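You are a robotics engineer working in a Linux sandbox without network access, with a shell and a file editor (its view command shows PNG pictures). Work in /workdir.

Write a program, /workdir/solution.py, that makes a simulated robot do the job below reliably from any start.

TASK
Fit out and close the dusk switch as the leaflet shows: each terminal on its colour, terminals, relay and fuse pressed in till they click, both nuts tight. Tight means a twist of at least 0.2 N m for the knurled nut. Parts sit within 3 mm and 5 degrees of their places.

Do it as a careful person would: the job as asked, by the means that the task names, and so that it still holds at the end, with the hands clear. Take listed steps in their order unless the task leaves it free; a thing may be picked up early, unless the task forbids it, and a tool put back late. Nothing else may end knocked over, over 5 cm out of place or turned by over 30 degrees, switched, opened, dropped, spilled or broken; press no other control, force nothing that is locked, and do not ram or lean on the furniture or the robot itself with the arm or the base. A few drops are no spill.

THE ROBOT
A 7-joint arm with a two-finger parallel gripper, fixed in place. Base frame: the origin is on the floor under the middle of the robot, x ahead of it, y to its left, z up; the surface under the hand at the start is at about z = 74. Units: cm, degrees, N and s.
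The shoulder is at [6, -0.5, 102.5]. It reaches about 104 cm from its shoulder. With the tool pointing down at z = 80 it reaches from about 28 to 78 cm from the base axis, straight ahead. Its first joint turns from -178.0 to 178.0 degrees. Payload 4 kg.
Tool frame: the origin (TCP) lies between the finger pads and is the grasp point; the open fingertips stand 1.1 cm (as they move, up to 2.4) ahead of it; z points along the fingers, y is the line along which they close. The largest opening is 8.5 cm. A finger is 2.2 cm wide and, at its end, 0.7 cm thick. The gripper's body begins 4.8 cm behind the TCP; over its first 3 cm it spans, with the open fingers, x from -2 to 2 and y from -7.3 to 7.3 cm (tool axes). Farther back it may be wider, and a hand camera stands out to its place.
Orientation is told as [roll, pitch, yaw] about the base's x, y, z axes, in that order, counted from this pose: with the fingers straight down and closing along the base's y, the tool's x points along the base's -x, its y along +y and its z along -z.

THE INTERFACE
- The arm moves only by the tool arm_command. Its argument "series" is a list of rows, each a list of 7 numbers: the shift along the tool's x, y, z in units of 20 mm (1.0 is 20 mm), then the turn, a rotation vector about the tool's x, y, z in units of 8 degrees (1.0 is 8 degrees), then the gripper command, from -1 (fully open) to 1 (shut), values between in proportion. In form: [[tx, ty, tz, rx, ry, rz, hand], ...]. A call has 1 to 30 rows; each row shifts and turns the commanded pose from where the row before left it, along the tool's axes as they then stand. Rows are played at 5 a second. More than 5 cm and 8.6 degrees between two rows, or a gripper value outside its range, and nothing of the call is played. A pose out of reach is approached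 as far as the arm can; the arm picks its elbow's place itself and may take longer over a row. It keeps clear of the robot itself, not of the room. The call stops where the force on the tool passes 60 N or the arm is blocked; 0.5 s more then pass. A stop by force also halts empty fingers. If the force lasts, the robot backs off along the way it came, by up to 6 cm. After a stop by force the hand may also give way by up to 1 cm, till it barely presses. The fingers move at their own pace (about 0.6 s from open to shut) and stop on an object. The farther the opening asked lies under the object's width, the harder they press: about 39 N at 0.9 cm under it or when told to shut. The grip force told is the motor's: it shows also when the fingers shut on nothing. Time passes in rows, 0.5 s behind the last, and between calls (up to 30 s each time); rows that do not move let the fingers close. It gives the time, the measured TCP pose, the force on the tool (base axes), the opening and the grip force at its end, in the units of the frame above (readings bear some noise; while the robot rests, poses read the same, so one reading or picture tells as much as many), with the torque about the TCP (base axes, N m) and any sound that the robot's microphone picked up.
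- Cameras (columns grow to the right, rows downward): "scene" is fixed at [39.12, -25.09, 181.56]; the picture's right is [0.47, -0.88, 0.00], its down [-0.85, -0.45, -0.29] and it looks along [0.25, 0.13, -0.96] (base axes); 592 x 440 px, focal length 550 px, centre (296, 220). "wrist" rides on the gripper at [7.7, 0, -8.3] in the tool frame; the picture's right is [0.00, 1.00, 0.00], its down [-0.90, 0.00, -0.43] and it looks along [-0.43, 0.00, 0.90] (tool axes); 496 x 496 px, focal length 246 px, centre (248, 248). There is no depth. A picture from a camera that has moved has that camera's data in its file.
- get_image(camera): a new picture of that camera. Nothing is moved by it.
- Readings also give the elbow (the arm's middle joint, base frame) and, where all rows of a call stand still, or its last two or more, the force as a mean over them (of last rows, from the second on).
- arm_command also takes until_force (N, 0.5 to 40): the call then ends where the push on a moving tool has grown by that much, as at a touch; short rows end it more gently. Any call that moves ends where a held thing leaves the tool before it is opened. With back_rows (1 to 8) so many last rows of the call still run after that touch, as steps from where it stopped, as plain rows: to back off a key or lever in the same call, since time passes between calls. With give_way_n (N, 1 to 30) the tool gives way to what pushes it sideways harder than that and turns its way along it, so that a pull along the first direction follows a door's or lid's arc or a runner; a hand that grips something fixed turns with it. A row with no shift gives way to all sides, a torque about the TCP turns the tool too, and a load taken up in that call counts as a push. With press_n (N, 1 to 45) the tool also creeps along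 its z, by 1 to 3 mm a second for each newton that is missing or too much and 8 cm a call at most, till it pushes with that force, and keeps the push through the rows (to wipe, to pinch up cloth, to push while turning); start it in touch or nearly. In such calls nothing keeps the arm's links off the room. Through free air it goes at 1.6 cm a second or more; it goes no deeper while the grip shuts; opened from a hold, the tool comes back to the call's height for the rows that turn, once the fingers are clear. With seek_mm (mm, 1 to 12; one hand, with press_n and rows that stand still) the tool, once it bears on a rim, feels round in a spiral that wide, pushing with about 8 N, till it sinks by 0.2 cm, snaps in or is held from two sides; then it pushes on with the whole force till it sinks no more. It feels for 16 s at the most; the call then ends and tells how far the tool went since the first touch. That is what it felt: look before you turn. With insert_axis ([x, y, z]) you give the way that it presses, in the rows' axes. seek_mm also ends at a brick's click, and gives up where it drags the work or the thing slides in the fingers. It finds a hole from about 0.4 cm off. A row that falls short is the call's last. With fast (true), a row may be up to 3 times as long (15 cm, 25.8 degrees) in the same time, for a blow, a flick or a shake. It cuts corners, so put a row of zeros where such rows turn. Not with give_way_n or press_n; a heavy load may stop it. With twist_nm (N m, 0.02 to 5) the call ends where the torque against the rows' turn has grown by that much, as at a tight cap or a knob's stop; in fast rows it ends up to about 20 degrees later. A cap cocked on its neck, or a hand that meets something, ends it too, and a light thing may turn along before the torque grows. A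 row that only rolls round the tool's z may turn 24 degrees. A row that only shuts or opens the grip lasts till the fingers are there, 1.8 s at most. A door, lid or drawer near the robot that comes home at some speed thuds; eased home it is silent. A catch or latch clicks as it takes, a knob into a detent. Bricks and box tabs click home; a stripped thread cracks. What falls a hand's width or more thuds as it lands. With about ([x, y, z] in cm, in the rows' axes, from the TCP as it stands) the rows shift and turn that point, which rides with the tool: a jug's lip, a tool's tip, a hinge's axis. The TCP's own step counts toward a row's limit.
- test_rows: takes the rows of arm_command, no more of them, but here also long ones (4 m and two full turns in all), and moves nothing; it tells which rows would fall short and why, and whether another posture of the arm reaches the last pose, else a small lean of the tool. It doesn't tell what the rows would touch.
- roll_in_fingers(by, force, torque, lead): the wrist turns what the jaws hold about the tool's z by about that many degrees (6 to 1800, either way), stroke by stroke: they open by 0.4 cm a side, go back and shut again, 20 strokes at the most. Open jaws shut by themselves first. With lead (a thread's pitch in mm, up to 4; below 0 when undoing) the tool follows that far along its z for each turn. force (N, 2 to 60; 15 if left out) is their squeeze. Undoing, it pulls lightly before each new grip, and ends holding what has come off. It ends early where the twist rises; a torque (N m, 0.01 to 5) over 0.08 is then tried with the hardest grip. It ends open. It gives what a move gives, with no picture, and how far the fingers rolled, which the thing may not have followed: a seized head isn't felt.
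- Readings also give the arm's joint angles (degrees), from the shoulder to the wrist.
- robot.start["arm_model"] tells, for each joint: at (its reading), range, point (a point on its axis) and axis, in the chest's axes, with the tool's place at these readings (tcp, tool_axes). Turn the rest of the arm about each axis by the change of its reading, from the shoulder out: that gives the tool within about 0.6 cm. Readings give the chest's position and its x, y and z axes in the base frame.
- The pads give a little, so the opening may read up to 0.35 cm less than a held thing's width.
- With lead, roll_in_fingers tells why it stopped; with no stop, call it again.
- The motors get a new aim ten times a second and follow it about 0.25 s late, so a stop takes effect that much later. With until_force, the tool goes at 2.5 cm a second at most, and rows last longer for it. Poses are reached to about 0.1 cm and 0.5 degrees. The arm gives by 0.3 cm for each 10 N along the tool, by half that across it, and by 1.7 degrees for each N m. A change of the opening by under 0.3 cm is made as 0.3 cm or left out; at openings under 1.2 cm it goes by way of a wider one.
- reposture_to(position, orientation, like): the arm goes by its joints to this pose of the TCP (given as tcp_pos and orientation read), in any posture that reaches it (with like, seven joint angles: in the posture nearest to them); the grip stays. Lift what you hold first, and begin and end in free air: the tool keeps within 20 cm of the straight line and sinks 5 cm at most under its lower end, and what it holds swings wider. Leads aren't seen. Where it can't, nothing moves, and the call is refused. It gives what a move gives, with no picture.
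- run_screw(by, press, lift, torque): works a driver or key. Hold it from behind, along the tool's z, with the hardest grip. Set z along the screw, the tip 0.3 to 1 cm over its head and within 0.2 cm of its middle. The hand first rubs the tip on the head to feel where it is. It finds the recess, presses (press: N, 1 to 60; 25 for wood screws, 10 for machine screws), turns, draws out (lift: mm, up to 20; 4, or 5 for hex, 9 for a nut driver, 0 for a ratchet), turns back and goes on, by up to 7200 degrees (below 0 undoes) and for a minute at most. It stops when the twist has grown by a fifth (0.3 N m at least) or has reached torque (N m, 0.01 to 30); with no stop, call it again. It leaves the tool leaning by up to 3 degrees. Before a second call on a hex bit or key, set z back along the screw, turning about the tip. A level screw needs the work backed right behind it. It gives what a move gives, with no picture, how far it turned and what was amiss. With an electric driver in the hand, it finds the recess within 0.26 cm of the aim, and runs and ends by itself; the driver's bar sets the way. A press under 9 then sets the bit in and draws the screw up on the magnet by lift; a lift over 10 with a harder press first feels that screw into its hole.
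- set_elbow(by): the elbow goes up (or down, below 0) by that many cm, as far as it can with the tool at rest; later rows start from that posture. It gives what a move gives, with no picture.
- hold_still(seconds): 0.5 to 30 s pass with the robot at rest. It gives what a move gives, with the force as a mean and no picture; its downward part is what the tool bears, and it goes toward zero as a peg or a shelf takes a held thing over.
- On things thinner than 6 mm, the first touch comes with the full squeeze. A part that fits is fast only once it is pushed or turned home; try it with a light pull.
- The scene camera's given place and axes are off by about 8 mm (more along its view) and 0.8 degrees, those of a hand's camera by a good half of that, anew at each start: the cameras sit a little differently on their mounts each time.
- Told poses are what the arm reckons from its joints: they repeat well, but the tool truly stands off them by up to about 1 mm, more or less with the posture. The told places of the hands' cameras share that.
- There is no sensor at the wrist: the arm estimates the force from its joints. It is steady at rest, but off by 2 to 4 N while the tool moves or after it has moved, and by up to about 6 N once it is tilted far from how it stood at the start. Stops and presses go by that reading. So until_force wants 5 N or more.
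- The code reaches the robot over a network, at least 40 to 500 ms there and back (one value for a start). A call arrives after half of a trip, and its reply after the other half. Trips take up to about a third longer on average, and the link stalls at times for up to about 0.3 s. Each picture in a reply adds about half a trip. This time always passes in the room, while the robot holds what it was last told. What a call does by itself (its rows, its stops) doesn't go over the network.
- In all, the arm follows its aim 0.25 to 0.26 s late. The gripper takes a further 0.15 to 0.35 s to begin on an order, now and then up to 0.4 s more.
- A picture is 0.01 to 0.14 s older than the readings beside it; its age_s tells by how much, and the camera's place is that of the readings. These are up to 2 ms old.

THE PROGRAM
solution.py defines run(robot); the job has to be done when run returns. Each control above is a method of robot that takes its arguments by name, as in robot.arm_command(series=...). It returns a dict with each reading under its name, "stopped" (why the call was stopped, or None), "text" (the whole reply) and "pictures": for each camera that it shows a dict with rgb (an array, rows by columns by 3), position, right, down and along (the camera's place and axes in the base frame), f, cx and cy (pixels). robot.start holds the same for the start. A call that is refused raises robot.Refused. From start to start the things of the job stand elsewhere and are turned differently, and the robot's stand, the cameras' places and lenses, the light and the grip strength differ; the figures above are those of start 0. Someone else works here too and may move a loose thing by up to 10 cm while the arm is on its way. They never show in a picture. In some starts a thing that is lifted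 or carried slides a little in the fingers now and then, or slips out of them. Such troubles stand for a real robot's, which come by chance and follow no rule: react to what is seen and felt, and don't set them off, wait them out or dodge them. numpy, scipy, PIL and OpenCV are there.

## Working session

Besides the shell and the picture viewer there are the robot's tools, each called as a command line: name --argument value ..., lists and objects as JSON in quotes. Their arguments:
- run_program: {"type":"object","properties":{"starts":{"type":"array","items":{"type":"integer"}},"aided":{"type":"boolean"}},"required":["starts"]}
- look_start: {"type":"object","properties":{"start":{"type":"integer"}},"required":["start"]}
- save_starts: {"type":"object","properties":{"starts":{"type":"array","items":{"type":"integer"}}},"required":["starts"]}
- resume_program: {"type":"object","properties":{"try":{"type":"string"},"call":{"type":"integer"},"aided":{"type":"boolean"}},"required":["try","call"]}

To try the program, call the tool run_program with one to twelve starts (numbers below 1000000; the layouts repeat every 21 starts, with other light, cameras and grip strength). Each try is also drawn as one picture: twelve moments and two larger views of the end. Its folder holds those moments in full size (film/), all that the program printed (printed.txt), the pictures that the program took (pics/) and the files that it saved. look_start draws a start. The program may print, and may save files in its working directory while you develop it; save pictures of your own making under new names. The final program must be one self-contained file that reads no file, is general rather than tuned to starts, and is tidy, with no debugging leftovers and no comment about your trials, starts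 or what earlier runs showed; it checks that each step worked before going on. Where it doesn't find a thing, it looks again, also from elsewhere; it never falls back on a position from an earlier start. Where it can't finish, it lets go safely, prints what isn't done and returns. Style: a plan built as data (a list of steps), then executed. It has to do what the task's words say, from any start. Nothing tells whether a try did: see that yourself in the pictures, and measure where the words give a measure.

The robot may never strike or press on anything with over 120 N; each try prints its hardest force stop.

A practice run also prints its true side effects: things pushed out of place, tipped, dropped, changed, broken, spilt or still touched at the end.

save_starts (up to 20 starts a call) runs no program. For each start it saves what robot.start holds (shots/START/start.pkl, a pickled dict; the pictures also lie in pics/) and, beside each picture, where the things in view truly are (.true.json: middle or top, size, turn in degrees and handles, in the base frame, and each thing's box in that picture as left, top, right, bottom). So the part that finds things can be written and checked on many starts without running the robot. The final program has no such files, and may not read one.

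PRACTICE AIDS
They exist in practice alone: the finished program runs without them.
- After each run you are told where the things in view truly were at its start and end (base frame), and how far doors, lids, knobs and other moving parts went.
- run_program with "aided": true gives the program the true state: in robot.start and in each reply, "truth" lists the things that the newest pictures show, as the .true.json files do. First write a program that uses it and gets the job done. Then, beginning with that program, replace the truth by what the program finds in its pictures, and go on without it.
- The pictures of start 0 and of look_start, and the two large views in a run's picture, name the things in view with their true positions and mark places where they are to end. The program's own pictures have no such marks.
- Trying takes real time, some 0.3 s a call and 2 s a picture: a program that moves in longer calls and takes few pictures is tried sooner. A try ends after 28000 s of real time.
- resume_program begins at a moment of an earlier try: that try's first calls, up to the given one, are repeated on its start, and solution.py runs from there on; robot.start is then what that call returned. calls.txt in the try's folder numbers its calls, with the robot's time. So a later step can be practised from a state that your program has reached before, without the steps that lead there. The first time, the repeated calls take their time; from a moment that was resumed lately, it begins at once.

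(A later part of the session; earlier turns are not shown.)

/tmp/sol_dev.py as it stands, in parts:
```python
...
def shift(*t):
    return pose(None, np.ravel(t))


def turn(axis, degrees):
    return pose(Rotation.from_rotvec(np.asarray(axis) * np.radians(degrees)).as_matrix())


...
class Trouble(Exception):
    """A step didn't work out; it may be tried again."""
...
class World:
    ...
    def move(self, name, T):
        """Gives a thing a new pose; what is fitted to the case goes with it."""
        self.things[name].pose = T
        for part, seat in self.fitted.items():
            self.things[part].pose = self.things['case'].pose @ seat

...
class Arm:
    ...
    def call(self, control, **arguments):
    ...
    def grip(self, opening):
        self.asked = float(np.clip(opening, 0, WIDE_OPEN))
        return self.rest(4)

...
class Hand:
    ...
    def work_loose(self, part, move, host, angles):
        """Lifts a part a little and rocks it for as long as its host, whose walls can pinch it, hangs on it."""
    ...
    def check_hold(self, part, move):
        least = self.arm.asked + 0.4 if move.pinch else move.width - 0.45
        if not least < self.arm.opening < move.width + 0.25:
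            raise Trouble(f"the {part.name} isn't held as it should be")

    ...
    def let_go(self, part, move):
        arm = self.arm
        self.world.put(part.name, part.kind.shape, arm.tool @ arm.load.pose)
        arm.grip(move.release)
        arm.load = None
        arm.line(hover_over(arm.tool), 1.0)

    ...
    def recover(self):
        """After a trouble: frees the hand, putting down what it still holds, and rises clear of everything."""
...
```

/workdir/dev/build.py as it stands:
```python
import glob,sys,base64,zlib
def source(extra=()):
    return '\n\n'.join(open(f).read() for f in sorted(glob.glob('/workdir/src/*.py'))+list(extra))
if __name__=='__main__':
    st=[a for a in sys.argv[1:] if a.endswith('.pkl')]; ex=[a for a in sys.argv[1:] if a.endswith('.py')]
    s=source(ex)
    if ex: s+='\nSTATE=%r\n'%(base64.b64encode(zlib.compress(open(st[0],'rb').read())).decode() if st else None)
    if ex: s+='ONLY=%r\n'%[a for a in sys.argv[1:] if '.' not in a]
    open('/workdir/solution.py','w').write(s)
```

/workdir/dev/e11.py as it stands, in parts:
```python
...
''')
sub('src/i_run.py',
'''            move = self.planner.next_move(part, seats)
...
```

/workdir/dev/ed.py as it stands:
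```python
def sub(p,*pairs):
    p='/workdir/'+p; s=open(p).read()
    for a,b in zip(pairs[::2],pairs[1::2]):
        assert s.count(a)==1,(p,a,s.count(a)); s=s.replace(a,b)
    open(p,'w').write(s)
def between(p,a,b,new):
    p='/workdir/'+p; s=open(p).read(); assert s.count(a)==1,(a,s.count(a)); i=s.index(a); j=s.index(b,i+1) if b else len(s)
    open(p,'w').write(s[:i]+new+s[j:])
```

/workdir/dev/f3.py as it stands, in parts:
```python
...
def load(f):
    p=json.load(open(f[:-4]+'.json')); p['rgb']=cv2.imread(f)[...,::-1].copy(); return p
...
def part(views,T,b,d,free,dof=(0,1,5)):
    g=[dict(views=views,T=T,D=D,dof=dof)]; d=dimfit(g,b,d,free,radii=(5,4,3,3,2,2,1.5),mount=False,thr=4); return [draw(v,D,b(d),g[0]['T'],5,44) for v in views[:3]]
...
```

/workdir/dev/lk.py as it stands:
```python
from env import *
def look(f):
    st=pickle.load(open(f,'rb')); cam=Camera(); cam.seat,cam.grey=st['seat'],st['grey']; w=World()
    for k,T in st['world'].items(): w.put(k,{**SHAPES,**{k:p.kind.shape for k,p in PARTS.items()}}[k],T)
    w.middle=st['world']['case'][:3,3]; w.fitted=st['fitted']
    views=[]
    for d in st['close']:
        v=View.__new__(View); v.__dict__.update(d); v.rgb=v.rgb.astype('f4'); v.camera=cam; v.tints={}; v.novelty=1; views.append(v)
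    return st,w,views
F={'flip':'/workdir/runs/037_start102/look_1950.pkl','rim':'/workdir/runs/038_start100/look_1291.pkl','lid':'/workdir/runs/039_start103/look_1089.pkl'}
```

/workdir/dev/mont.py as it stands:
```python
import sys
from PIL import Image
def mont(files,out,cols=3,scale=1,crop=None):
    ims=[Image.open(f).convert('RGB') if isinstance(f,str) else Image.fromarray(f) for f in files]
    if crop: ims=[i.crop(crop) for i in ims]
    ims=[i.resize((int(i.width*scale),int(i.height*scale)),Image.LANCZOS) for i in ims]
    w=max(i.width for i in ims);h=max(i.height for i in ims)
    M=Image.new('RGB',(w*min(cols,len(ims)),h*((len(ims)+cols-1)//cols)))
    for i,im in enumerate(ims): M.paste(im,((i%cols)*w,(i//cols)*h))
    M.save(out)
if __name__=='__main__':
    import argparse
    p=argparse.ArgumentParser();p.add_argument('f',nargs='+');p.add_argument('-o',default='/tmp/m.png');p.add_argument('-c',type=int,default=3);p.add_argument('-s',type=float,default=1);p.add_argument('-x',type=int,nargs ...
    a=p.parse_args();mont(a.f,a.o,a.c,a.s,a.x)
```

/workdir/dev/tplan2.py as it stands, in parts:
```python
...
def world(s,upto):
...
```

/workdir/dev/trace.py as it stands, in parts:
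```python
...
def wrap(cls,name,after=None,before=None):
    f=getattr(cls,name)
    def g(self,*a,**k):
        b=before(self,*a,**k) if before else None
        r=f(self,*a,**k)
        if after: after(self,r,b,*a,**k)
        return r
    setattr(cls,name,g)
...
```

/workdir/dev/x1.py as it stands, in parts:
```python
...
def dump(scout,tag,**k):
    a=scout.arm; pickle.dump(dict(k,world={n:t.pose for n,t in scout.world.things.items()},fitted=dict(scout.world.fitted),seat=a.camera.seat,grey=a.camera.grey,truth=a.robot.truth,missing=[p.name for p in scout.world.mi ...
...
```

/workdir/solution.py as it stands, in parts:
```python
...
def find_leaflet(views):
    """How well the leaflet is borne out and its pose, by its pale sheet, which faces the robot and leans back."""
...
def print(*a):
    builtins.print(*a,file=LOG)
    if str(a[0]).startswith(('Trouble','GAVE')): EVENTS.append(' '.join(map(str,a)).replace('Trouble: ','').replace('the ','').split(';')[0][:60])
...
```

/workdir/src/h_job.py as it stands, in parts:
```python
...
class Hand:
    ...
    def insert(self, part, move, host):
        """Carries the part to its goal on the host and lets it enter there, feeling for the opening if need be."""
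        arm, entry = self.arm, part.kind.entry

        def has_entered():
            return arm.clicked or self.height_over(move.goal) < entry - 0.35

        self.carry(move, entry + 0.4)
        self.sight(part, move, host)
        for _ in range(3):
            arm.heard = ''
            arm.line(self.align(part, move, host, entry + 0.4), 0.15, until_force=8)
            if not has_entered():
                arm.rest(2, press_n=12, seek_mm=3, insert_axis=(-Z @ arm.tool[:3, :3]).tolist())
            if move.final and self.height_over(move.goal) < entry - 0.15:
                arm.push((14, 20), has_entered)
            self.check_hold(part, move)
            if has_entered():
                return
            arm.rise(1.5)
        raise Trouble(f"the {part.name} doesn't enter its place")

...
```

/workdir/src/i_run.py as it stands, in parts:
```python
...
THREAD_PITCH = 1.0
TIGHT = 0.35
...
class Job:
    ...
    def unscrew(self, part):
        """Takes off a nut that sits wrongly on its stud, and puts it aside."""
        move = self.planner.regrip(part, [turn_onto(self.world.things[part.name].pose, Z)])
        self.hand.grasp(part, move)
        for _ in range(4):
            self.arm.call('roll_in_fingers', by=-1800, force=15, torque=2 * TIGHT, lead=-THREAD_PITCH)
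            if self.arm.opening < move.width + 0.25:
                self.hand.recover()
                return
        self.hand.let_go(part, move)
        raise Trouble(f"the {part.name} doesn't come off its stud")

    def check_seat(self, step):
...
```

```bash
cd /workdir; cut -c1-170 runs/041_start100/log.txt | head -24; cd dev; python3 - <<'E'
from env import *
st=pickle.load(open('../runs/036_start102/state_1926.pkl','rb'))
st['world']['second nut']=st['world']['case']@shift(0.04,-5.63,7.35)@turn(X,180)
st['asked']=3.8
pickle.dump(st,open('/tmp/st102.pkl','wb'))
E
cd ..; sed -n 2054,2066p runs/036_start102/calls.txt; python3 dev/build.py dev/trace.py dev/x1.py runs/036_start102/state_1926.pkl nut
```

```text
leaflet (array([ 76.61, -14.11,  74.52]), np.float64(30.1)) true[ 9.69  0.01 12.78] tilt0
leaflet (array([ 76.61, -14.11,  74.52]), np.float64(30.1)) true[ 9.69  0.01 12.78] tilt0
#1316 identify yellow [ 67.43 -47.94  75.82] no
#1316 inspect first nut GONE from [ 67.43 -47.94  75.82]
Trouble: the first nut isn't where it was
#1344 follow 0.64/4 [0.01 0.03]
#1344 round: case support 0.87 [0.07 0.01] missing ['first nut']
#1355 identify yellow [75.2 -3.6 74.9] first nut lean90 true[-0.03  0.07  0.02] tilt90
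#1362 inspect first nut m1.01/2 d[-0.03  0.    0.03] lean90.0  true[ 0.01  0.06 -0.  ] tilt90
plan first nut at[75.57 -3.63 75.3 ] lean90 w1.5/2.4/2.1 tilt 0>0 goal[ 45.   -16.64  75.32] lean90 PINCH 5s
#1394 inspect first nut m1.01/3 d[ 0.38  0.38 -0.03] lean90.0  true[0.01 0.08 0.02] tilt90
plan first nut at[ 45.41 -16.31  75.28] lean90 w2.6/3.8/3.8 tilt 15>20 goal[ 45.   -16.64  75.37] lean55  2s
#1409 sight first nut d[-0.03  0.02 -0.  ] ry-0.3 e0.70 true[-0.08  0.09  0.01] tilt90/90
#1414 sight first nut d[-0.02  0.01 -0.  ] ry0.1 e0.71 true[0.   0.12 0.05] tilt55/55
#1433 identify yellow [ 45.12 -16.63  75.35] first nut lean0 true[0.   0.09 0.05] tilt0
#1433 inspect first nut m1.04/4 d[ 0.08 -1.05 -0.46] lean0.0  true[0.   0.09 0.05] tilt0
plan first nut at[ 45.2  -17.69  74.9 ] lean0 w2.6/3.8/3.8 tilt 0>0 goal[ 67.04 -14.    81.69] lean0 FINAL 0s
#1445 sight first nut d[0.01 0.02 0.  ] ry-0.3 e0.68 true[0.03 0.06 0.09] tilt0/0
#1449 sight first nut d[0.01 0.01 0.  ] ry0.2 e0.67 true[0.04 0.03 0.09] tilt0/0 host d[ 0.08 -0.04 -0.  ] 0.2 e0.89
#1452 sight first nut d[-0.03  0.01 -0.  ] ry-0.2 e0.68 true[-0.01  0.04  0.15] tilt0/0 host d[-0.02 -0.03  0.  ] -0.0 e0.85
#1458 sight first nut d[-0.02  0.01 -0.  ] ry-0.3 e0.69 true[-0.06  0.03  0.14] tilt0/1 host d[0. 0. 0.] -0.0 e0.83
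#1462 sight first nut d[ 0.03 -0.01  0.  ] ry-0.4 e0.74 true[0.01 0.11 0.12] tilt1/0 host d[-0.    0.01  0.  ] 0.0 e0.83
  goal tool [ 67.06 -14.08  83.47]
 #1467 arm_ {'until_force': 8} [ 67.09 -14.05  84.05] F [-1.  0.  1.] w 2.56 stopped in row 12: the force on the tool changed by as much as was asked
2054 4214.2 s roll_in_fingers
2055 4215.6 s arm_command
2056 4217.5 s arm_command
2057 4222.6 s reposture_to
2058 4223.9 s reposture_to
2059 4224.6 s arm_command
2060 4224.7 s get_image
2061 4230.8 s reposture_to
2062 4232.0 s reposture_to
2063 4232.8 s arm_command
2064 4232.8 s get_image
2065 4234.5 s arm_command
2066 4235.9 s arm_command
```

resume_program --try "036_start102" --call 2018 --aided true

```text
start 102: the program ran to its end; ended at 4625 s after 204 calls; force stops 0; side effects: none; picture: runs/042_start102/film.png
truly, at the start (base frame, cm): dusk switch case middle [57.6, -4.7, 78.0], turned 7.0 degrees; slide-in grommet middle [45.1, -28.3, 75.9], turned 141.0 degrees; slide-in grommet middle [70.3, -25.6, 75.9], turned 99.0 degrees; sensor lid middle [66.7, -36.4, 77.6], turned -97.0 degrees; rail terminal middle [68.3, 20.1, 75.5], turned -8.0 degrees; rail terminal middle [55.9, 16.8, 75.5], turned 141.0 degrees; rail terminal middle [55.4, 24.5, 75.5], turned 131.0 degrees; plug-in relay middle [59.8, 31.8, 76.0], turned 37.0 degrees; plug-in fuse middle [64.3, 20.3, 75.3], turned 22.0 degrees; knurled nut middle [57.3, -21.7, 75.6], turned -44.0 degrees; knurled nut middle [63.0, -17.5, 75.1], turned 20.0 degrees; closing board middle [59.0, -29.7, 74.4], turned -87.0 degrees; electrics board middle [56.8, 21.3, 75.0], turned -107.0 degrees
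truly, at the end (base frame, cm): dusk switch case middle [57.6, -4.7, 78.0], turned 7.0 degrees; slide-in grommet middle [50.9, -5.5, 77.0], turned 7.0 degrees; sensor lid middle [57.6, -4.6, 80.7], turned 7.0 degrees; knurled nut middle [58.3, -10.2, 81.5], turned 14.0 degrees; knurled nut middle [56.9, 0.9, 81.5], turned -9.0 degrees; closing board middle [59.0, -29.7, 74.4], turned -87.0 degrees
fitted 10 calls 2130 clock 4624.5 cpu 35 MB 181
second nut isn't where it was
```

```bash
cd /workdir; grep -E "identify|inspect|plan" runs/042_start102/log.txt | cut -c1-170; python3 dev/build.py dev/trace.py dev/x1.py /tmp/st102.pkl nut
```

```text
#1952 identify yellow [ 57.31 -21.69  75.85] no
#1952 inspect second nut GONE from [ 57.31 -21.69  75.85]
#1998 identify yellow [ 52.4 -14.   76.5] second nut lean146 true[ 0.   -0.08 -0.08] tilt145
#2004 inspect second nut m0.91/2 d[ 0.06 -0.04 -0.15] lean146.0 incase[-5.91 -7.61  1.01] yaw-78.1 true[-0.04 -0.04  0.07] tilt145
plan second nut at[ 52.74 -12.82  75.03] lean146 w2.6/3.5/3.5 tilt 20>60 goal[ 36.   -31.57  75.4 ] lean105  5s
#2044 identify yellow [ 36.02 -31.58  75.24] second nut lean90 true[-0.02 -0.03 -0.04] tilt90
#2044 inspect second nut m1.02/4 d[ 0.01 -0.37  0.1 ] lean90.0  true[-0.02 -0.03 -0.04] tilt90
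plan second nut at[ 36.03 -31.94  75.34] lean90 w2.6/3.8/3.8 tilt 60>30 goal[ 36.   -31.57  75.  ] lean0  0s
#2075 inspect second nut m1.16/2 d[ 0.03  0.03 -0.17] lean0.0  true[-0.06  0.03  0.05] tilt0
plan second nut at[ 36.06 -31.53  74.9 ] lean0 w2.6/3.8/3.8 tilt 0>0 goal[ 58.35 -10.08  81.76] lean0 FINAL 0s
#2113 inspect second nut m0.93/2 d[ 0.06  0.05 -0.17] lean0.0 incase[ 0.07 -5.59  7.85] yaw123.8 true[-0.06 -0.04 -0.05] tilt0
```

resume_program --try "036_start102" --call 2064 --aided true

```text
start 102: the program ran to its end; ended at 10947 s after 1064 calls; force stops 0; side effects: none; picture: runs/043_start102/film.png
truly, at the start (base frame, cm): dusk switch case middle [57.6, -4.7, 78.0], turned 7.0 degrees; slide-in grommet middle [45.1, -28.3, 75.9], turned 141.0 degrees; slide-in grommet middle [70.3, -25.6, 75.9], turned 99.0 degrees; sensor lid middle [66.7, -36.4, 77.6], turned -97.0 degrees; rail terminal middle [68.3, 20.1, 75.5], turned -8.0 degrees; rail terminal middle [55.9, 16.8, 75.5], turned 141.0 degrees; rail terminal middle [55.4, 24.5, 75.5], turned 131.0 degrees; plug-in relay middle [59.8, 31.8, 76.0], turned 37.0 degrees; plug-in fuse middle [64.3, 20.3, 75.3], turned 22.0 degrees; knurled nut middle [57.3, -21.7, 75.6], turned -44.0 degrees; knurled nut middle [63.0, -17.5, 75.1], turned 20.0 degrees; closing board middle [59.0, -29.7, 74.4], turned -87.0 degrees; electrics board middle [56.8, 21.3, 75.0], turned -107.0 degrees
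truly, at the end (base frame, cm): dusk switch case middle [57.8, -5.4, 78.0], turned 10.0 degrees; slide-in grommet middle [51.1, -6.5, 77.0], turned 10.0 degrees; sensor lid middle [57.8, -5.3, 80.8], turned 10.0 degrees; knurled nut middle [58.8, -10.9, 82.1], turned 170.0 degrees; knurled nut middle [56.9, 0.2, 81.5], turned -4.0 degrees; closing board middle [59.0, -29.7, 74.4], turned -87.0 degrees; electrics board middle [57.3, 21.7, 75.0], turned -107.0 degrees; dusk switch leaflet middle [85.1, 1.3, 87.3], turned -90.0 degrees
fitted 9 calls 2990 clock 10947.4 cpu 523 MB 238
second nut doesn't come off its stud | second nut isn't where it was | second nut isn't where it was | second nut doesn't come off its stud | second nut doesn't come off its stud | second nut isn't where it was | second nut isn't where it was | second nut isn't where it was | second nut isn't where it was | second nut doesn't come off its stud | second nut doesn't come off its stud | second nut doesn't come off its stud | second nut isn't where it was | second nut doesn't come off its stud | second nut isn't where it was | second nut doesn't come off its stud | GAVE UP second nut
```

```bash
cd /workdir; cut -c1-260 runs/043_start102/log.txt | head -70
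```

```text
#1946 follow 0.73/2 [0.05 0.1 ]
#1946 inspect second nut m0.91/2 d[ 0.05  0.   -0.07] lean180.0 incase[ 0.06 -5.63  7.33] yaw-0.1 true[-0.13 -0.05 -0.02] tilt180
 #1955 roll {'by': -1800, 'force': 15, 'torque': 0.7, 'lead': -1.0} [ 58.33 -10.21  83.66] F [0. 1. 1.] w 3.84 fingers rolled: -880.0 / strokes: 6
 #1956 roll {'by': -1800, 'force': 15, 'torque': 0.7, 'lead': -1.0} [ 58.28 -10.23  83.85] F [ 2.  2. -0.] w 3.84 fingers rolled: -720.0 / strokes: 5
 #1957 roll {'by': -1800, 'force': 15, 'torque': 0.7, 'lead': -1.0} [ 58.37 -10.2   84.18] F [2. 0. 2.] w 3.84 fingers rolled: -720.0 / strokes: 5
 #1958 roll {'by': -1800, 'force': 15, 'torque': 0.7, 'lead': -1.0} [ 58.42 -10.22  84.35] F [ 1.  2. -0.] w 3.84 fingers rolled: -540.0 / strokes: 4
Trouble: the second nut doesn't come off its stud
#1988 follow 0.65/4 [0.09 0.09]
#1988 round: case support 0.86 [0.03 0.31] missing []
#1994 follow 0.69/2 [0.02 0.1 ]
#1994 inspect second nut m0.90/2 d[-0.03  0.03 -0.43] lean180.0 incase[ 0.03 -5.68  7.81] yaw158.8 true[-0.08 -0.03  0.02] tilt180
 #2006 roll {'by': -1800, 'force': 15, 'torque': 0.7, 'lead': -1.0} [ 58.26 -10.18  84.06] F [3. 1. 0.] w 3.84 fingers rolled: -850.0 / strokes: 5
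 #2007 roll {'by': -1800, 'force': 15, 'torque': 0.7, 'lead': -1.0} [ 58.42 -10.2   84.21] F [ 2.  2. -0.] w 3.84 fingers rolled: -600.0 / strokes: 4
 #2008 roll {'by': -1800, 'force': 15, 'torque': 0.7, 'lead': -1.0} [ 58.3  -10.23  84.35] F [4. 1. 1.] w 3.88 fingers rolled: -461.0 / strokes: 8 / stopped: it turns too hard, or the strokes slip, at about 0.55 N m
 #2009 roll {'by': -1800, 'force': 15, 'torque': 0.7, 'lead': -1.0} [ 58.49 -10.34  84.99] F [3. 2. 0.] w 1.55 fingers rolled: -410.0 / strokes: 3 / stopped: the grip shut on nothing
Trouble: the second nut isn't where it was
#2039 follow 0.61/4 [0.15 0.25]
#2039 round: case support 0.72 [0.07 0.17] missing ['second nut']
#2049 identify yellow [57.6  9.2 75.7] no
#2070 identify yellow [ 58.4 -10.   81.4] second nut lean180 true[-0.02 -0.03 -0.1 ] tilt180
#2076 follow 0.71/2 [0.07 0.04]
#2076 inspect second nut m0.87/2 d[ 0.   0.  -0.1] lean180.0 incase[ 0.02 -5.69  7.76] yaw-130.4 true[-0.02 -0.03 -0.  ] tilt180
 #2086 roll {'by': -1800, 'force': 15, 'torque': 0.7, 'lead': -1.0} [ 58.42 -10.36  84.15] F [2. 2. 1.] w 3.88 fingers rolled: -440.0 / strokes: 7 / stopped: it turns too hard, or the strokes slip, at about 0.55 N m
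 #2087 roll {'by': -1800, 'force': 15, 'torque': 0.7, 'lead': -1.0} [ 58.39 -10.39  84.38] F [1. 1. 1.] w 3.92 fingers rolled: -494.0 / strokes: 6
 #2088 roll {'by': -1800, 'force': 15, 'torque': 0.7, 'lead': -1.0} [ 58.45 -10.39  84.99] F [1. 0. 2.] w 3.88 fingers rolled: -610.0 / strokes: 4
 #2089 roll {'by': -1800, 'force': 15, 'torque': 0.7, 'lead': -1.0} [ 58.45 -10.42  85.29] F [2. 3. 1.] w 0.0 fingers rolled: -71.0 / strokes: 2 / stopped: the grip shut on nothing
Trouble: the second nut isn't where it was
#2119 follow 0.62/4 [0.13 0.3 ]
#2119 round: case support 0.86 [0.01 0.19] missing ['second nut']
#2128 identify yellow [ 61.6 -19.2  74.9] no
#2148 identify yellow [ 58.4 -10.4  81.4] second nut lean180 true[-0.09 -0.07 -0.07] tilt180
#2154 follow 0.70/2 [0.11 0.05]
#2154 inspect second nut m0.89/2 d[ 0.01  0.03 -0.02] lean180.0 incase[ 0.04 -5.67  7.78] yaw-38.6 true[-0.09 -0.1  -0.05] tilt180
 #2164 roll {'by': -1800, 'force': 15, 'torque': 0.7, 'lead': -1.0} [ 58.42 -10.36  84.04] F [2. 1. 2.] w 3.88 fingers rolled: -301.0 / strokes: 5 / stopped: it turns too hard, or the strokes slip, at about 0.55 N m
 #2165 roll {'by': -1800, 'force': 15, 'torque': 0.7, 'lead': -1.0} [ 58.54 -10.35  84.21] F [2. 1. 2.] w 3.92 fingers rolled: -770.0 / strokes: 5
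 #2166 roll {'by': -1800, 'force': 15, 'torque': 0.7, 'lead': -1.0} [ 58.42 -10.43  84.26] F [1. 0. 2.] w 3.88 fingers rolled: -238.0 / strokes: 5 / stopped: it turns too hard, or the strokes slip, at about 0.57 N m
 #2167 roll {'by': -1800, 'force': 15, 'torque': 0.7, 'lead': -1.0} [ 58.46 -10.44  84.49] F [1. 1. 0.] w 3.84 fingers rolled: -404.0 / strokes: 6
Trouble: the second nut doesn't come off its stud
#2197 follow 0.65/4 [0.11 0.03]
#2197 round: case support 0.84 [0.   0.39] missing []
#2203 follow 0.68/2 [0.03 0.05]
#2203 inspect second nut m0.91/2 d[ 0.02  0.12 -0.53] lean180.0 incase[ 0.03 -5.68  7.83] yaw97.6 true[-0.1  -0.04 -0.  ] tilt180
 #2214 roll {'by': -1800, 'force': 15, 'torque': 0.7, 'lead': -1.0} [ 58.63 -10.36  84.07] F [2. 0. 2.] w 3.84 fingers rolled: -610.0 / strokes: 4
 #2215 roll {'by': -1800, 'force': 15, 'torque': 0.7, 'lead': -1.0} [ 58.39 -10.39  84.16] F [2. 2. 1.] w 3.84 fingers rolled: -361.0 / strokes: 6
 #2216 roll {'by': -1800, 'force': 15, 'torque': 0.7, 'lead': -1.0} [ 58.35 -10.31  84.35] F [2. 1. 1.] w 3.84 fingers rolled: -473.0 / strokes: 8
 #2217 roll {'by': -1800, 'force': 15, 'torque': 0.7, 'lead': -1.0} [ 58.43 -10.4   84.6 ] F [ 1. -0.  1.] w 3.84 fingers rolled: -610.0 / strokes: 4
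Trouble: the second nut doesn't come off its stud
#2247 follow 0.63/4 [0.05 0.16]
#2247 round: case support 0.84 [0.03 0.35] missing []
#2253 follow 0.69/2 [0.04 0.04]
#2253 inspect second nut m0.73/2 d[ 0.22  0.15 -0.34] lean180.0 incase[ 0.12 -5.58  8.11] yaw163.4 true[-0.09 -0.14 -0.28] tilt180
 #2262 roll {'by': -1800, 'force': 15, 'torque': 0.7, 'lead': -1.0} [ 58.38 -10.37  84.18] F [2. 0. 1.] w 3.88 fingers rolled: -310.0 / strokes: 5 / stopped: it turns too hard, or the strokes slip, at about 0.55 N m
 #2263 roll {'by': -1800, 'force': 15, 'torque': 0.7, 'lead': -1.0} [ 58.48 -10.44  84.44] F [-0.  3.  1.] w 3.92 fingers rolled: -494.0 / strokes: 6
 #2264 roll {'by': -1800, 'force': 15, 'torque': 0.7, 'lead': -1.0} [ 58.63 -10.39  84.94] F [2. 0. 0.] w 1.55 fingers rolled: -420.0 / strokes: 3 / stopped: the grip shut on nothing
Trouble: the second nut isn't where it was
#2294 follow 0.61/4 [0.06 0.21]
#2294 round: case support 0.73 [0.08 0.26] missing ['second nut']
#2304 identify yellow [57.6  9.2 75.7] no
#2322 identify yellow [ 58.4 -10.   81.4] second nut lean180 true[-0.02 -0.02 -0.09] tilt180
#2328 follow 0.68/2 [0.05 0.07]
#2328 inspect second nut m0.87/2 d[ 0.03  0.01 -0.06] lean180.0 incase[ 0.04 -5.66  7.87] yaw-73.1 true[-0.06 -0.03 -0.02] tilt180
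 #2337 roll {'by': -1800, 'force': 15, 'torque': 0.7, 'lead': -1.0} [ 58.48 -10.44  84.14] F [2. 1. 0.] w 3.88 fingers rolled: -658.0 / strokes: 7 / stopped: it turns too hard, or the strokes slip, at about 0.56 N m
 #2338 roll {'by': -1800, 'force': 15, 'torque': 0.7, 'lead': -1.0} [ 58.52 -10.44  84.36] F [-0.  2.  0.] w 3.92 fingers rolled: -620.0 / strokes: 4
 #2339 roll {'by': -1800, 'force': 15, 'torque': 0.7, 'lead': -1.0} [ 58.54 -10.44  84.54] F [1. 0. 2.] w 3.84 fingers rolled: -540.0 / strokes: 4
 #2340 roll {'by': -1800, 'force': 15, 'torque': 0.7, 'lead': -1.0} [ 58.47 -10.41  84.96] F [2. 1. 1.] w 1.55 fingers rolled: -143.0 / strokes: 2 / stopped: the grip shut on nothing
Trouble: the second nut isn't where it was
#2370 follow 0.62/4 [0.11 0.23]
#2370 round: case support 0.84 [0.02 0.3 ] missing ['second nut']
#2379 identify yellow [ 61.6 -19.6  74.9] no
#2388 identify yellow [ 61.2 -17.6  76.5] no
```

```bash
cd /workdir/dev; cat > e12.py <<'E'
from ed import *
sub('src/i_run.py',
'''        for _ in range(4):
            self.arm.call('roll_in_fingers', by=-1800, force=15, torque=2 * TIGHT, lead=-THREAD_PITCH)
            if self.arm.opening < move.width + 0.25:
                self.hand.recover()
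                return
        self.hand.let_go(part, move)
        raise Trouble(f"the {part.name} doesn't come off its stud")
''','''        for _ in range(3):
            self.arm.call('roll_in_fingers', by=-1800, force=15, torque=2 * TIGHT, lead=-THREAD_PITCH)
        self.arm.grip(move.width - 1)
        self.hand.check_hold(part, move)
        self.hand.work_loose(part, move, self.world.things['lid'], ())
        self.hand.recover()
''')
E
python3 e12.py; cd ..; cat > dev/xshort.py <<'E'
ATTEMPTS=2
wrap(Job,'unscrew',lambda self,*a:setattr(self.arm.robot,'verbose',False),lambda self,*a:setattr(self.arm.robot,'verbose',True))
E
python3 dev/build.py dev/trace.py dev/x1.py dev/xshort.py /tmp/st102.pkl nut
```

```text
(no output)
```

resume_program --try "036_start102" --call 2064 --aided true

```text
start 102: the program ran to its end; ended at 5208 s after 248 calls; force stops 0; side effects: none; picture: runs/044_start102/film.png
truly, at the start (base frame, cm): dusk switch case middle [57.6, -4.7, 78.0], turned 7.0 degrees; slide-in grommet middle [45.1, -28.3, 75.9], turned 141.0 degrees; slide-in grommet middle [70.3, -25.6, 75.9], turned 99.0 degrees; sensor lid middle [66.7, -36.4, 77.6], turned -97.0 degrees; rail terminal middle [68.3, 20.1, 75.5], turned -8.0 degrees; rail terminal middle [55.9, 16.8, 75.5], turned 141.0 degrees; rail terminal middle [55.4, 24.5, 75.5], turned 131.0 degrees; plug-in relay middle [59.8, 31.8, 76.0], turned 37.0 degrees; plug-in fuse middle [64.3, 20.3, 75.3], turned 22.0 degrees; knurled nut middle [57.3, -21.7, 75.6], turned -44.0 degrees; knurled nut middle [63.0, -17.5, 75.1], turned 20.0 degrees; closing board middle [59.0, -29.7, 74.4], turned -87.0 degrees; electrics board middle [56.8, 21.3, 75.0], turned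 -107.0 degrees
truly, at the end (base frame, cm): dusk switch case middle [57.6, -4.6, 78.0], turned 7.0 degrees; slide-in grommet middle [50.9, -5.5, 77.0], turned 7.0 degrees; sensor lid middle [57.6, -4.6, 80.7], turned 7.0 degrees; knurled nut middle [58.4, -10.2, 81.5], turned -143.0 degrees; knurled nut middle [56.9, 0.9, 81.5], turned -9.0 degrees; closing board middle [59.0, -29.7, 74.4], turned -87.0 degrees
fitted 10 calls 2174 clock 5207.9 cpu 27 MB 183
second nut isn't where it was
```

```bash
cd /workdir; cut -c1-200 runs/044_start102/log.txt | head -50; python3 dev/build.py; rm -f log.txt; python3 -m pyflakes solution.py 2>&1 | head; awk 'length>120' solution.py | wc -l; python3 -c "import ast;ast.parse(open('solution.py').read())"; tail -12 solution.py
```

```text
#1946 follow 0.74/2 [0.05 0.11]
#1946 inspect second nut m0.90/2 d[ 0.04  0.   -0.05] lean180.0 incase[ 0.05 -5.64  7.34] yaw-0.1 true[-0.12 -0.05 -0.04] tilt180
 #1947 repo  [ 58.46 -10.2   91.97] F [2. 1. 0.] w 3.84 
 #1948 arm_  [ 58.43 -10.1   91.92] F [2. 1. 0.] w 3.84 
 #1949 arm_  [ 58.44 -10.18  88.89] F [1. 2. 2.] w 3.84 
 #1950 arm_  [ 58.43 -10.19  88.91] F [1. 2. 2.] w 3.84 
 #1952 arm_ {'until_force': 14} [ 58.39 -10.11  83.77] F [2. 2. 2.] w 3.84 
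 #1953 arm_  [ 58.41 -10.15  83.44] F [1. 1. 1.] w 3.84 
 #1954 arm_  [ 58.41 -10.17  83.46] F [1. 1. 1.] w 2.56 
 #1955 roll {'by': -1800, 'force': 15, 'torque': 0.7, 'lead': -1.0} [ 58.34 -10.18  83.68] F [2. 2. 1.] w 3.84 fingers rolled: -880.0 / strokes: 6
 #1956 roll {'by': -1800, 'force': 15, 'torque': 0.7, 'lead': -1.0} [ 58.28 -10.24  84.01] F [ 2.  2. -0.] w 3.84 fingers rolled: -720.0 / strokes: 5
 #1957 roll {'by': -1800, 'force': 15, 'torque': 0.7, 'lead': -1.0} [ 58.32 -10.2   84.73] F [ 1.  2. -2.] w 2.52 fingers rolled: -730.0 / strokes: 5 / stopped: it has come off its thread and is still
 #1958 arm_  [ 58.31 -10.2   84.72] F [ 1.  2. -2.] w 2.52 
 #1959 arm_  [ 58.27 -10.28  86.39] F [ 2.  3. -2.] w 2.52 
 #1960 arm_  [ 58.27 -10.26  86.35] F [ 2.  3. -2.] w 2.52 
 #1972 arm_ {'until_force': 7} [39.34  3.51 78.36] F [ 2. -0.  0.] w 0.0 stopped in row 1: the held thing left the tool
#1989 identify yellow [39.05  1.46 77.8 ] no
#1989 inspect second nut GONE from [39.05  1.46 77.8 ]
Trouble: the second nut isn't where it was
#2017 follow 0.63/4 [0.09 0.09]
#2017 round: case support 0.82 [0.03 0.24] missing ['second nut']
#2061 follow 0.63/4 [0.02 0.03]
#2061 round: case support 0.79 [0.07 0.06] missing ['second nut']
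#2071 identify yellow [25.2  4.8 75.7] second nut lean90 true[-0.01 -0.04 -0.02] tilt90
#2078 inspect second nut m1.06/2 d[ 0.   -0.02 -0.01] lean90.0  true[-0.01 -0.02 -0.01] tilt90
plan second nut at[24.66  4.47 75.31] lean90 w2.6/3.8/3.8 tilt 60>30 goal[ 39.   -10.57  75.  ] lean0  0s
#2092 sight second nut d[-0.07  0.01 -0.  ] ry0.2 e0.67 true[ 0.04 -0.   -0.02] tilt90/90
#2099 sight second nut d[-0.03 -0.01 -0.  ] ry0.4 e0.72 true[ 0.05 -0.03  0.05] tilt1/1
#2112 inspect second nut m1.13/2 d[ 0.07  0.05 -0.03] lean0.0  true[-0.   -0.03 -0.01] tilt0
plan second nut at[ 39.1  -10.57  74.96] lean0 w2.6/3.8/3.8 tilt 0>0 goal[ 58.38 -10.09  81.77] lean0 FINAL 0s
#2123 sight second nut d[-0.03  0.01 -0.  ] ry0.3 e0.78 true[-0.03 -0.06  0.07] tilt0/0
#2127 sight second nut d[-0.02  0.   -0.  ] ry-0.0 e0.61 true[0.01 0.02 0.1 ] tilt0/0 host d[-0.03 -0.04 -0.03] -0.1 e0.93
#2130 sight second nut d[-0.  0.  0.] ry-0.1 e0.57 true[-0.02  0.01  0.09] tilt0/0 host d[-0.01 -0.01 -0.02] 0.0 e0.95
#2136 sight second nut d[0.04 0.01 0.  ] ry-0.1 e0.64 true[ 0.04 -0.04  0.05] tilt0/0 host d[ 0.03 -0.01 -0.03] -0.0 e0.93
  goal tool [ 58.36 -10.11  83.48]
 #2141 arm_ {'until_force': 8} [ 58.39 -10.11  84.09] F [2. 2. 2.] w 2.6 stopped in row 11: the force on the tool changed by as much as was asked
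 #2142 roll {'by': 1800, 'force': 15, 'torque': 0.35, 'lead': 1.0} [ 58.31 -10.19  83.91] F [2. 1. 1.] w 3.88 fingers rolled: 980.0 / strokes: 6
 #2143 roll {'by': 1800, 'force': 15, 'torque': 0.35, 'lead': 1.0} [ 58.37 -10.19  83.83] F [-0.  2. -1.] w 3.88 fingers rolled: 900.0 / strokes: 6
 #2144 roll {'by': 1800, 'force': 15, 'torque': 0.35, 'lead': 1.0} [ 58.31 -10.24  83.71] F [ 2.  1. -0.] w 3.88 fingers rolled: 246.0 / strokes: 7
 #2145 roll {'by': 1800, 'force': 15, 'torque': 0.35, 'lead': 1.0} [ 58.31 -10.19  83.71] F [1. 2. 0.] w 3.92 fingers rolled: 11.0 / strokes: 2 / stopped: the twist at the wrist rose to the torque ask
 #2146 roll {'by': 1800, 'force': 15, 'torque': 0.35, 'lead': 1.0} [ 58.32 -10.16  83.73] F [3. 2. 1.] w 3.84 fingers rolled: 31.0 / strokes: 2 / stopped: the twist at the wrist rose to the torque ask
 #2147 arm_  [ 58.32 -10.16  83.74] F [3. 2. 1.] w 3.84 
 #2148 arm_  [ 58.33 -10.16  89.32] F [ 3. -0. -1.] w 3.84 
#2156 follow 0.81/2 [0.04 0.05]
#2156 inspect second nut m0.97/2 d[ 0.15  0.02 -0.2 ] lean0.0 incase[ 0.04 -5.6   7.8 ] yaw115.6 true[-0.03 -0.08 -0.  ] tilt0
== second nut #2156 clock 5157 cpu 27
python3.13: No module named pyflakes
0


def run(robot):
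    job = Job(robot)
    job.arm.go_home()
    if job.persist(job.scout.survey):
        for step in make_plan(job.scout.bays):
            if not (job.persist(functools.partial(job.do, step)) and job.persist(job.scout.record_case)):
                break
    job.withdraw()
    undone = [name for name in PARTS if name not in job.world.fitted]
    print('Not fitted: ' + ', '.join(undone) if undone else 'The dusk switch is fitted out and closed.')
```

```bash
cd /workdir/dev; cat > e13.py <<'E'
from ed import *
sub('src/i_run.py',
'''torque=2 * TIGHT, lead=-THREAD_PITCH)
''','''torque=2 * TIGHT, lead=-THREAD_PITCH)
            if 'come off' in str(self.arm.reading['stopped']):
                break
''')
E
python3 e13.py; cd ..; python3 dev/build.py; rm -f log.txt; awk 'length>120' solution.py | wc -l; sed -n '/def unscrew/,/def check_seat/p' solution.py; cd dev; python3 - <<'E'
from lk import *
st,w,views=look(F['rim'])
t=time.time(); s,T=find_leaflet(views[:2]); print(s,time.time()-t)
E
```

```text
0
    def unscrew(self, part):
        """Takes off a nut that sits wrongly on its stud, and puts it aside."""
        move = self.planner.regrip(part, [turn_onto(self.world.things[part.name].pose, Z)])
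        self.hand.grasp(part, move)
        for _ in range(3):
            self.arm.call('roll_in_fingers', by=-1800, force=15, torque=2 * TIGHT, lead=-THREAD_PITCH)
            if 'come off' in str(self.arm.reading['stopped']):
                break
        self.arm.grip(move.width - 1)
        self.hand.check_hold(part, move)
        self.hand.work_loose(part, move, self.world.things['lid'], ())
        self.hand.recover()

    def check_seat(self, step):
0.9592134028644562 1.0490880012512207
```

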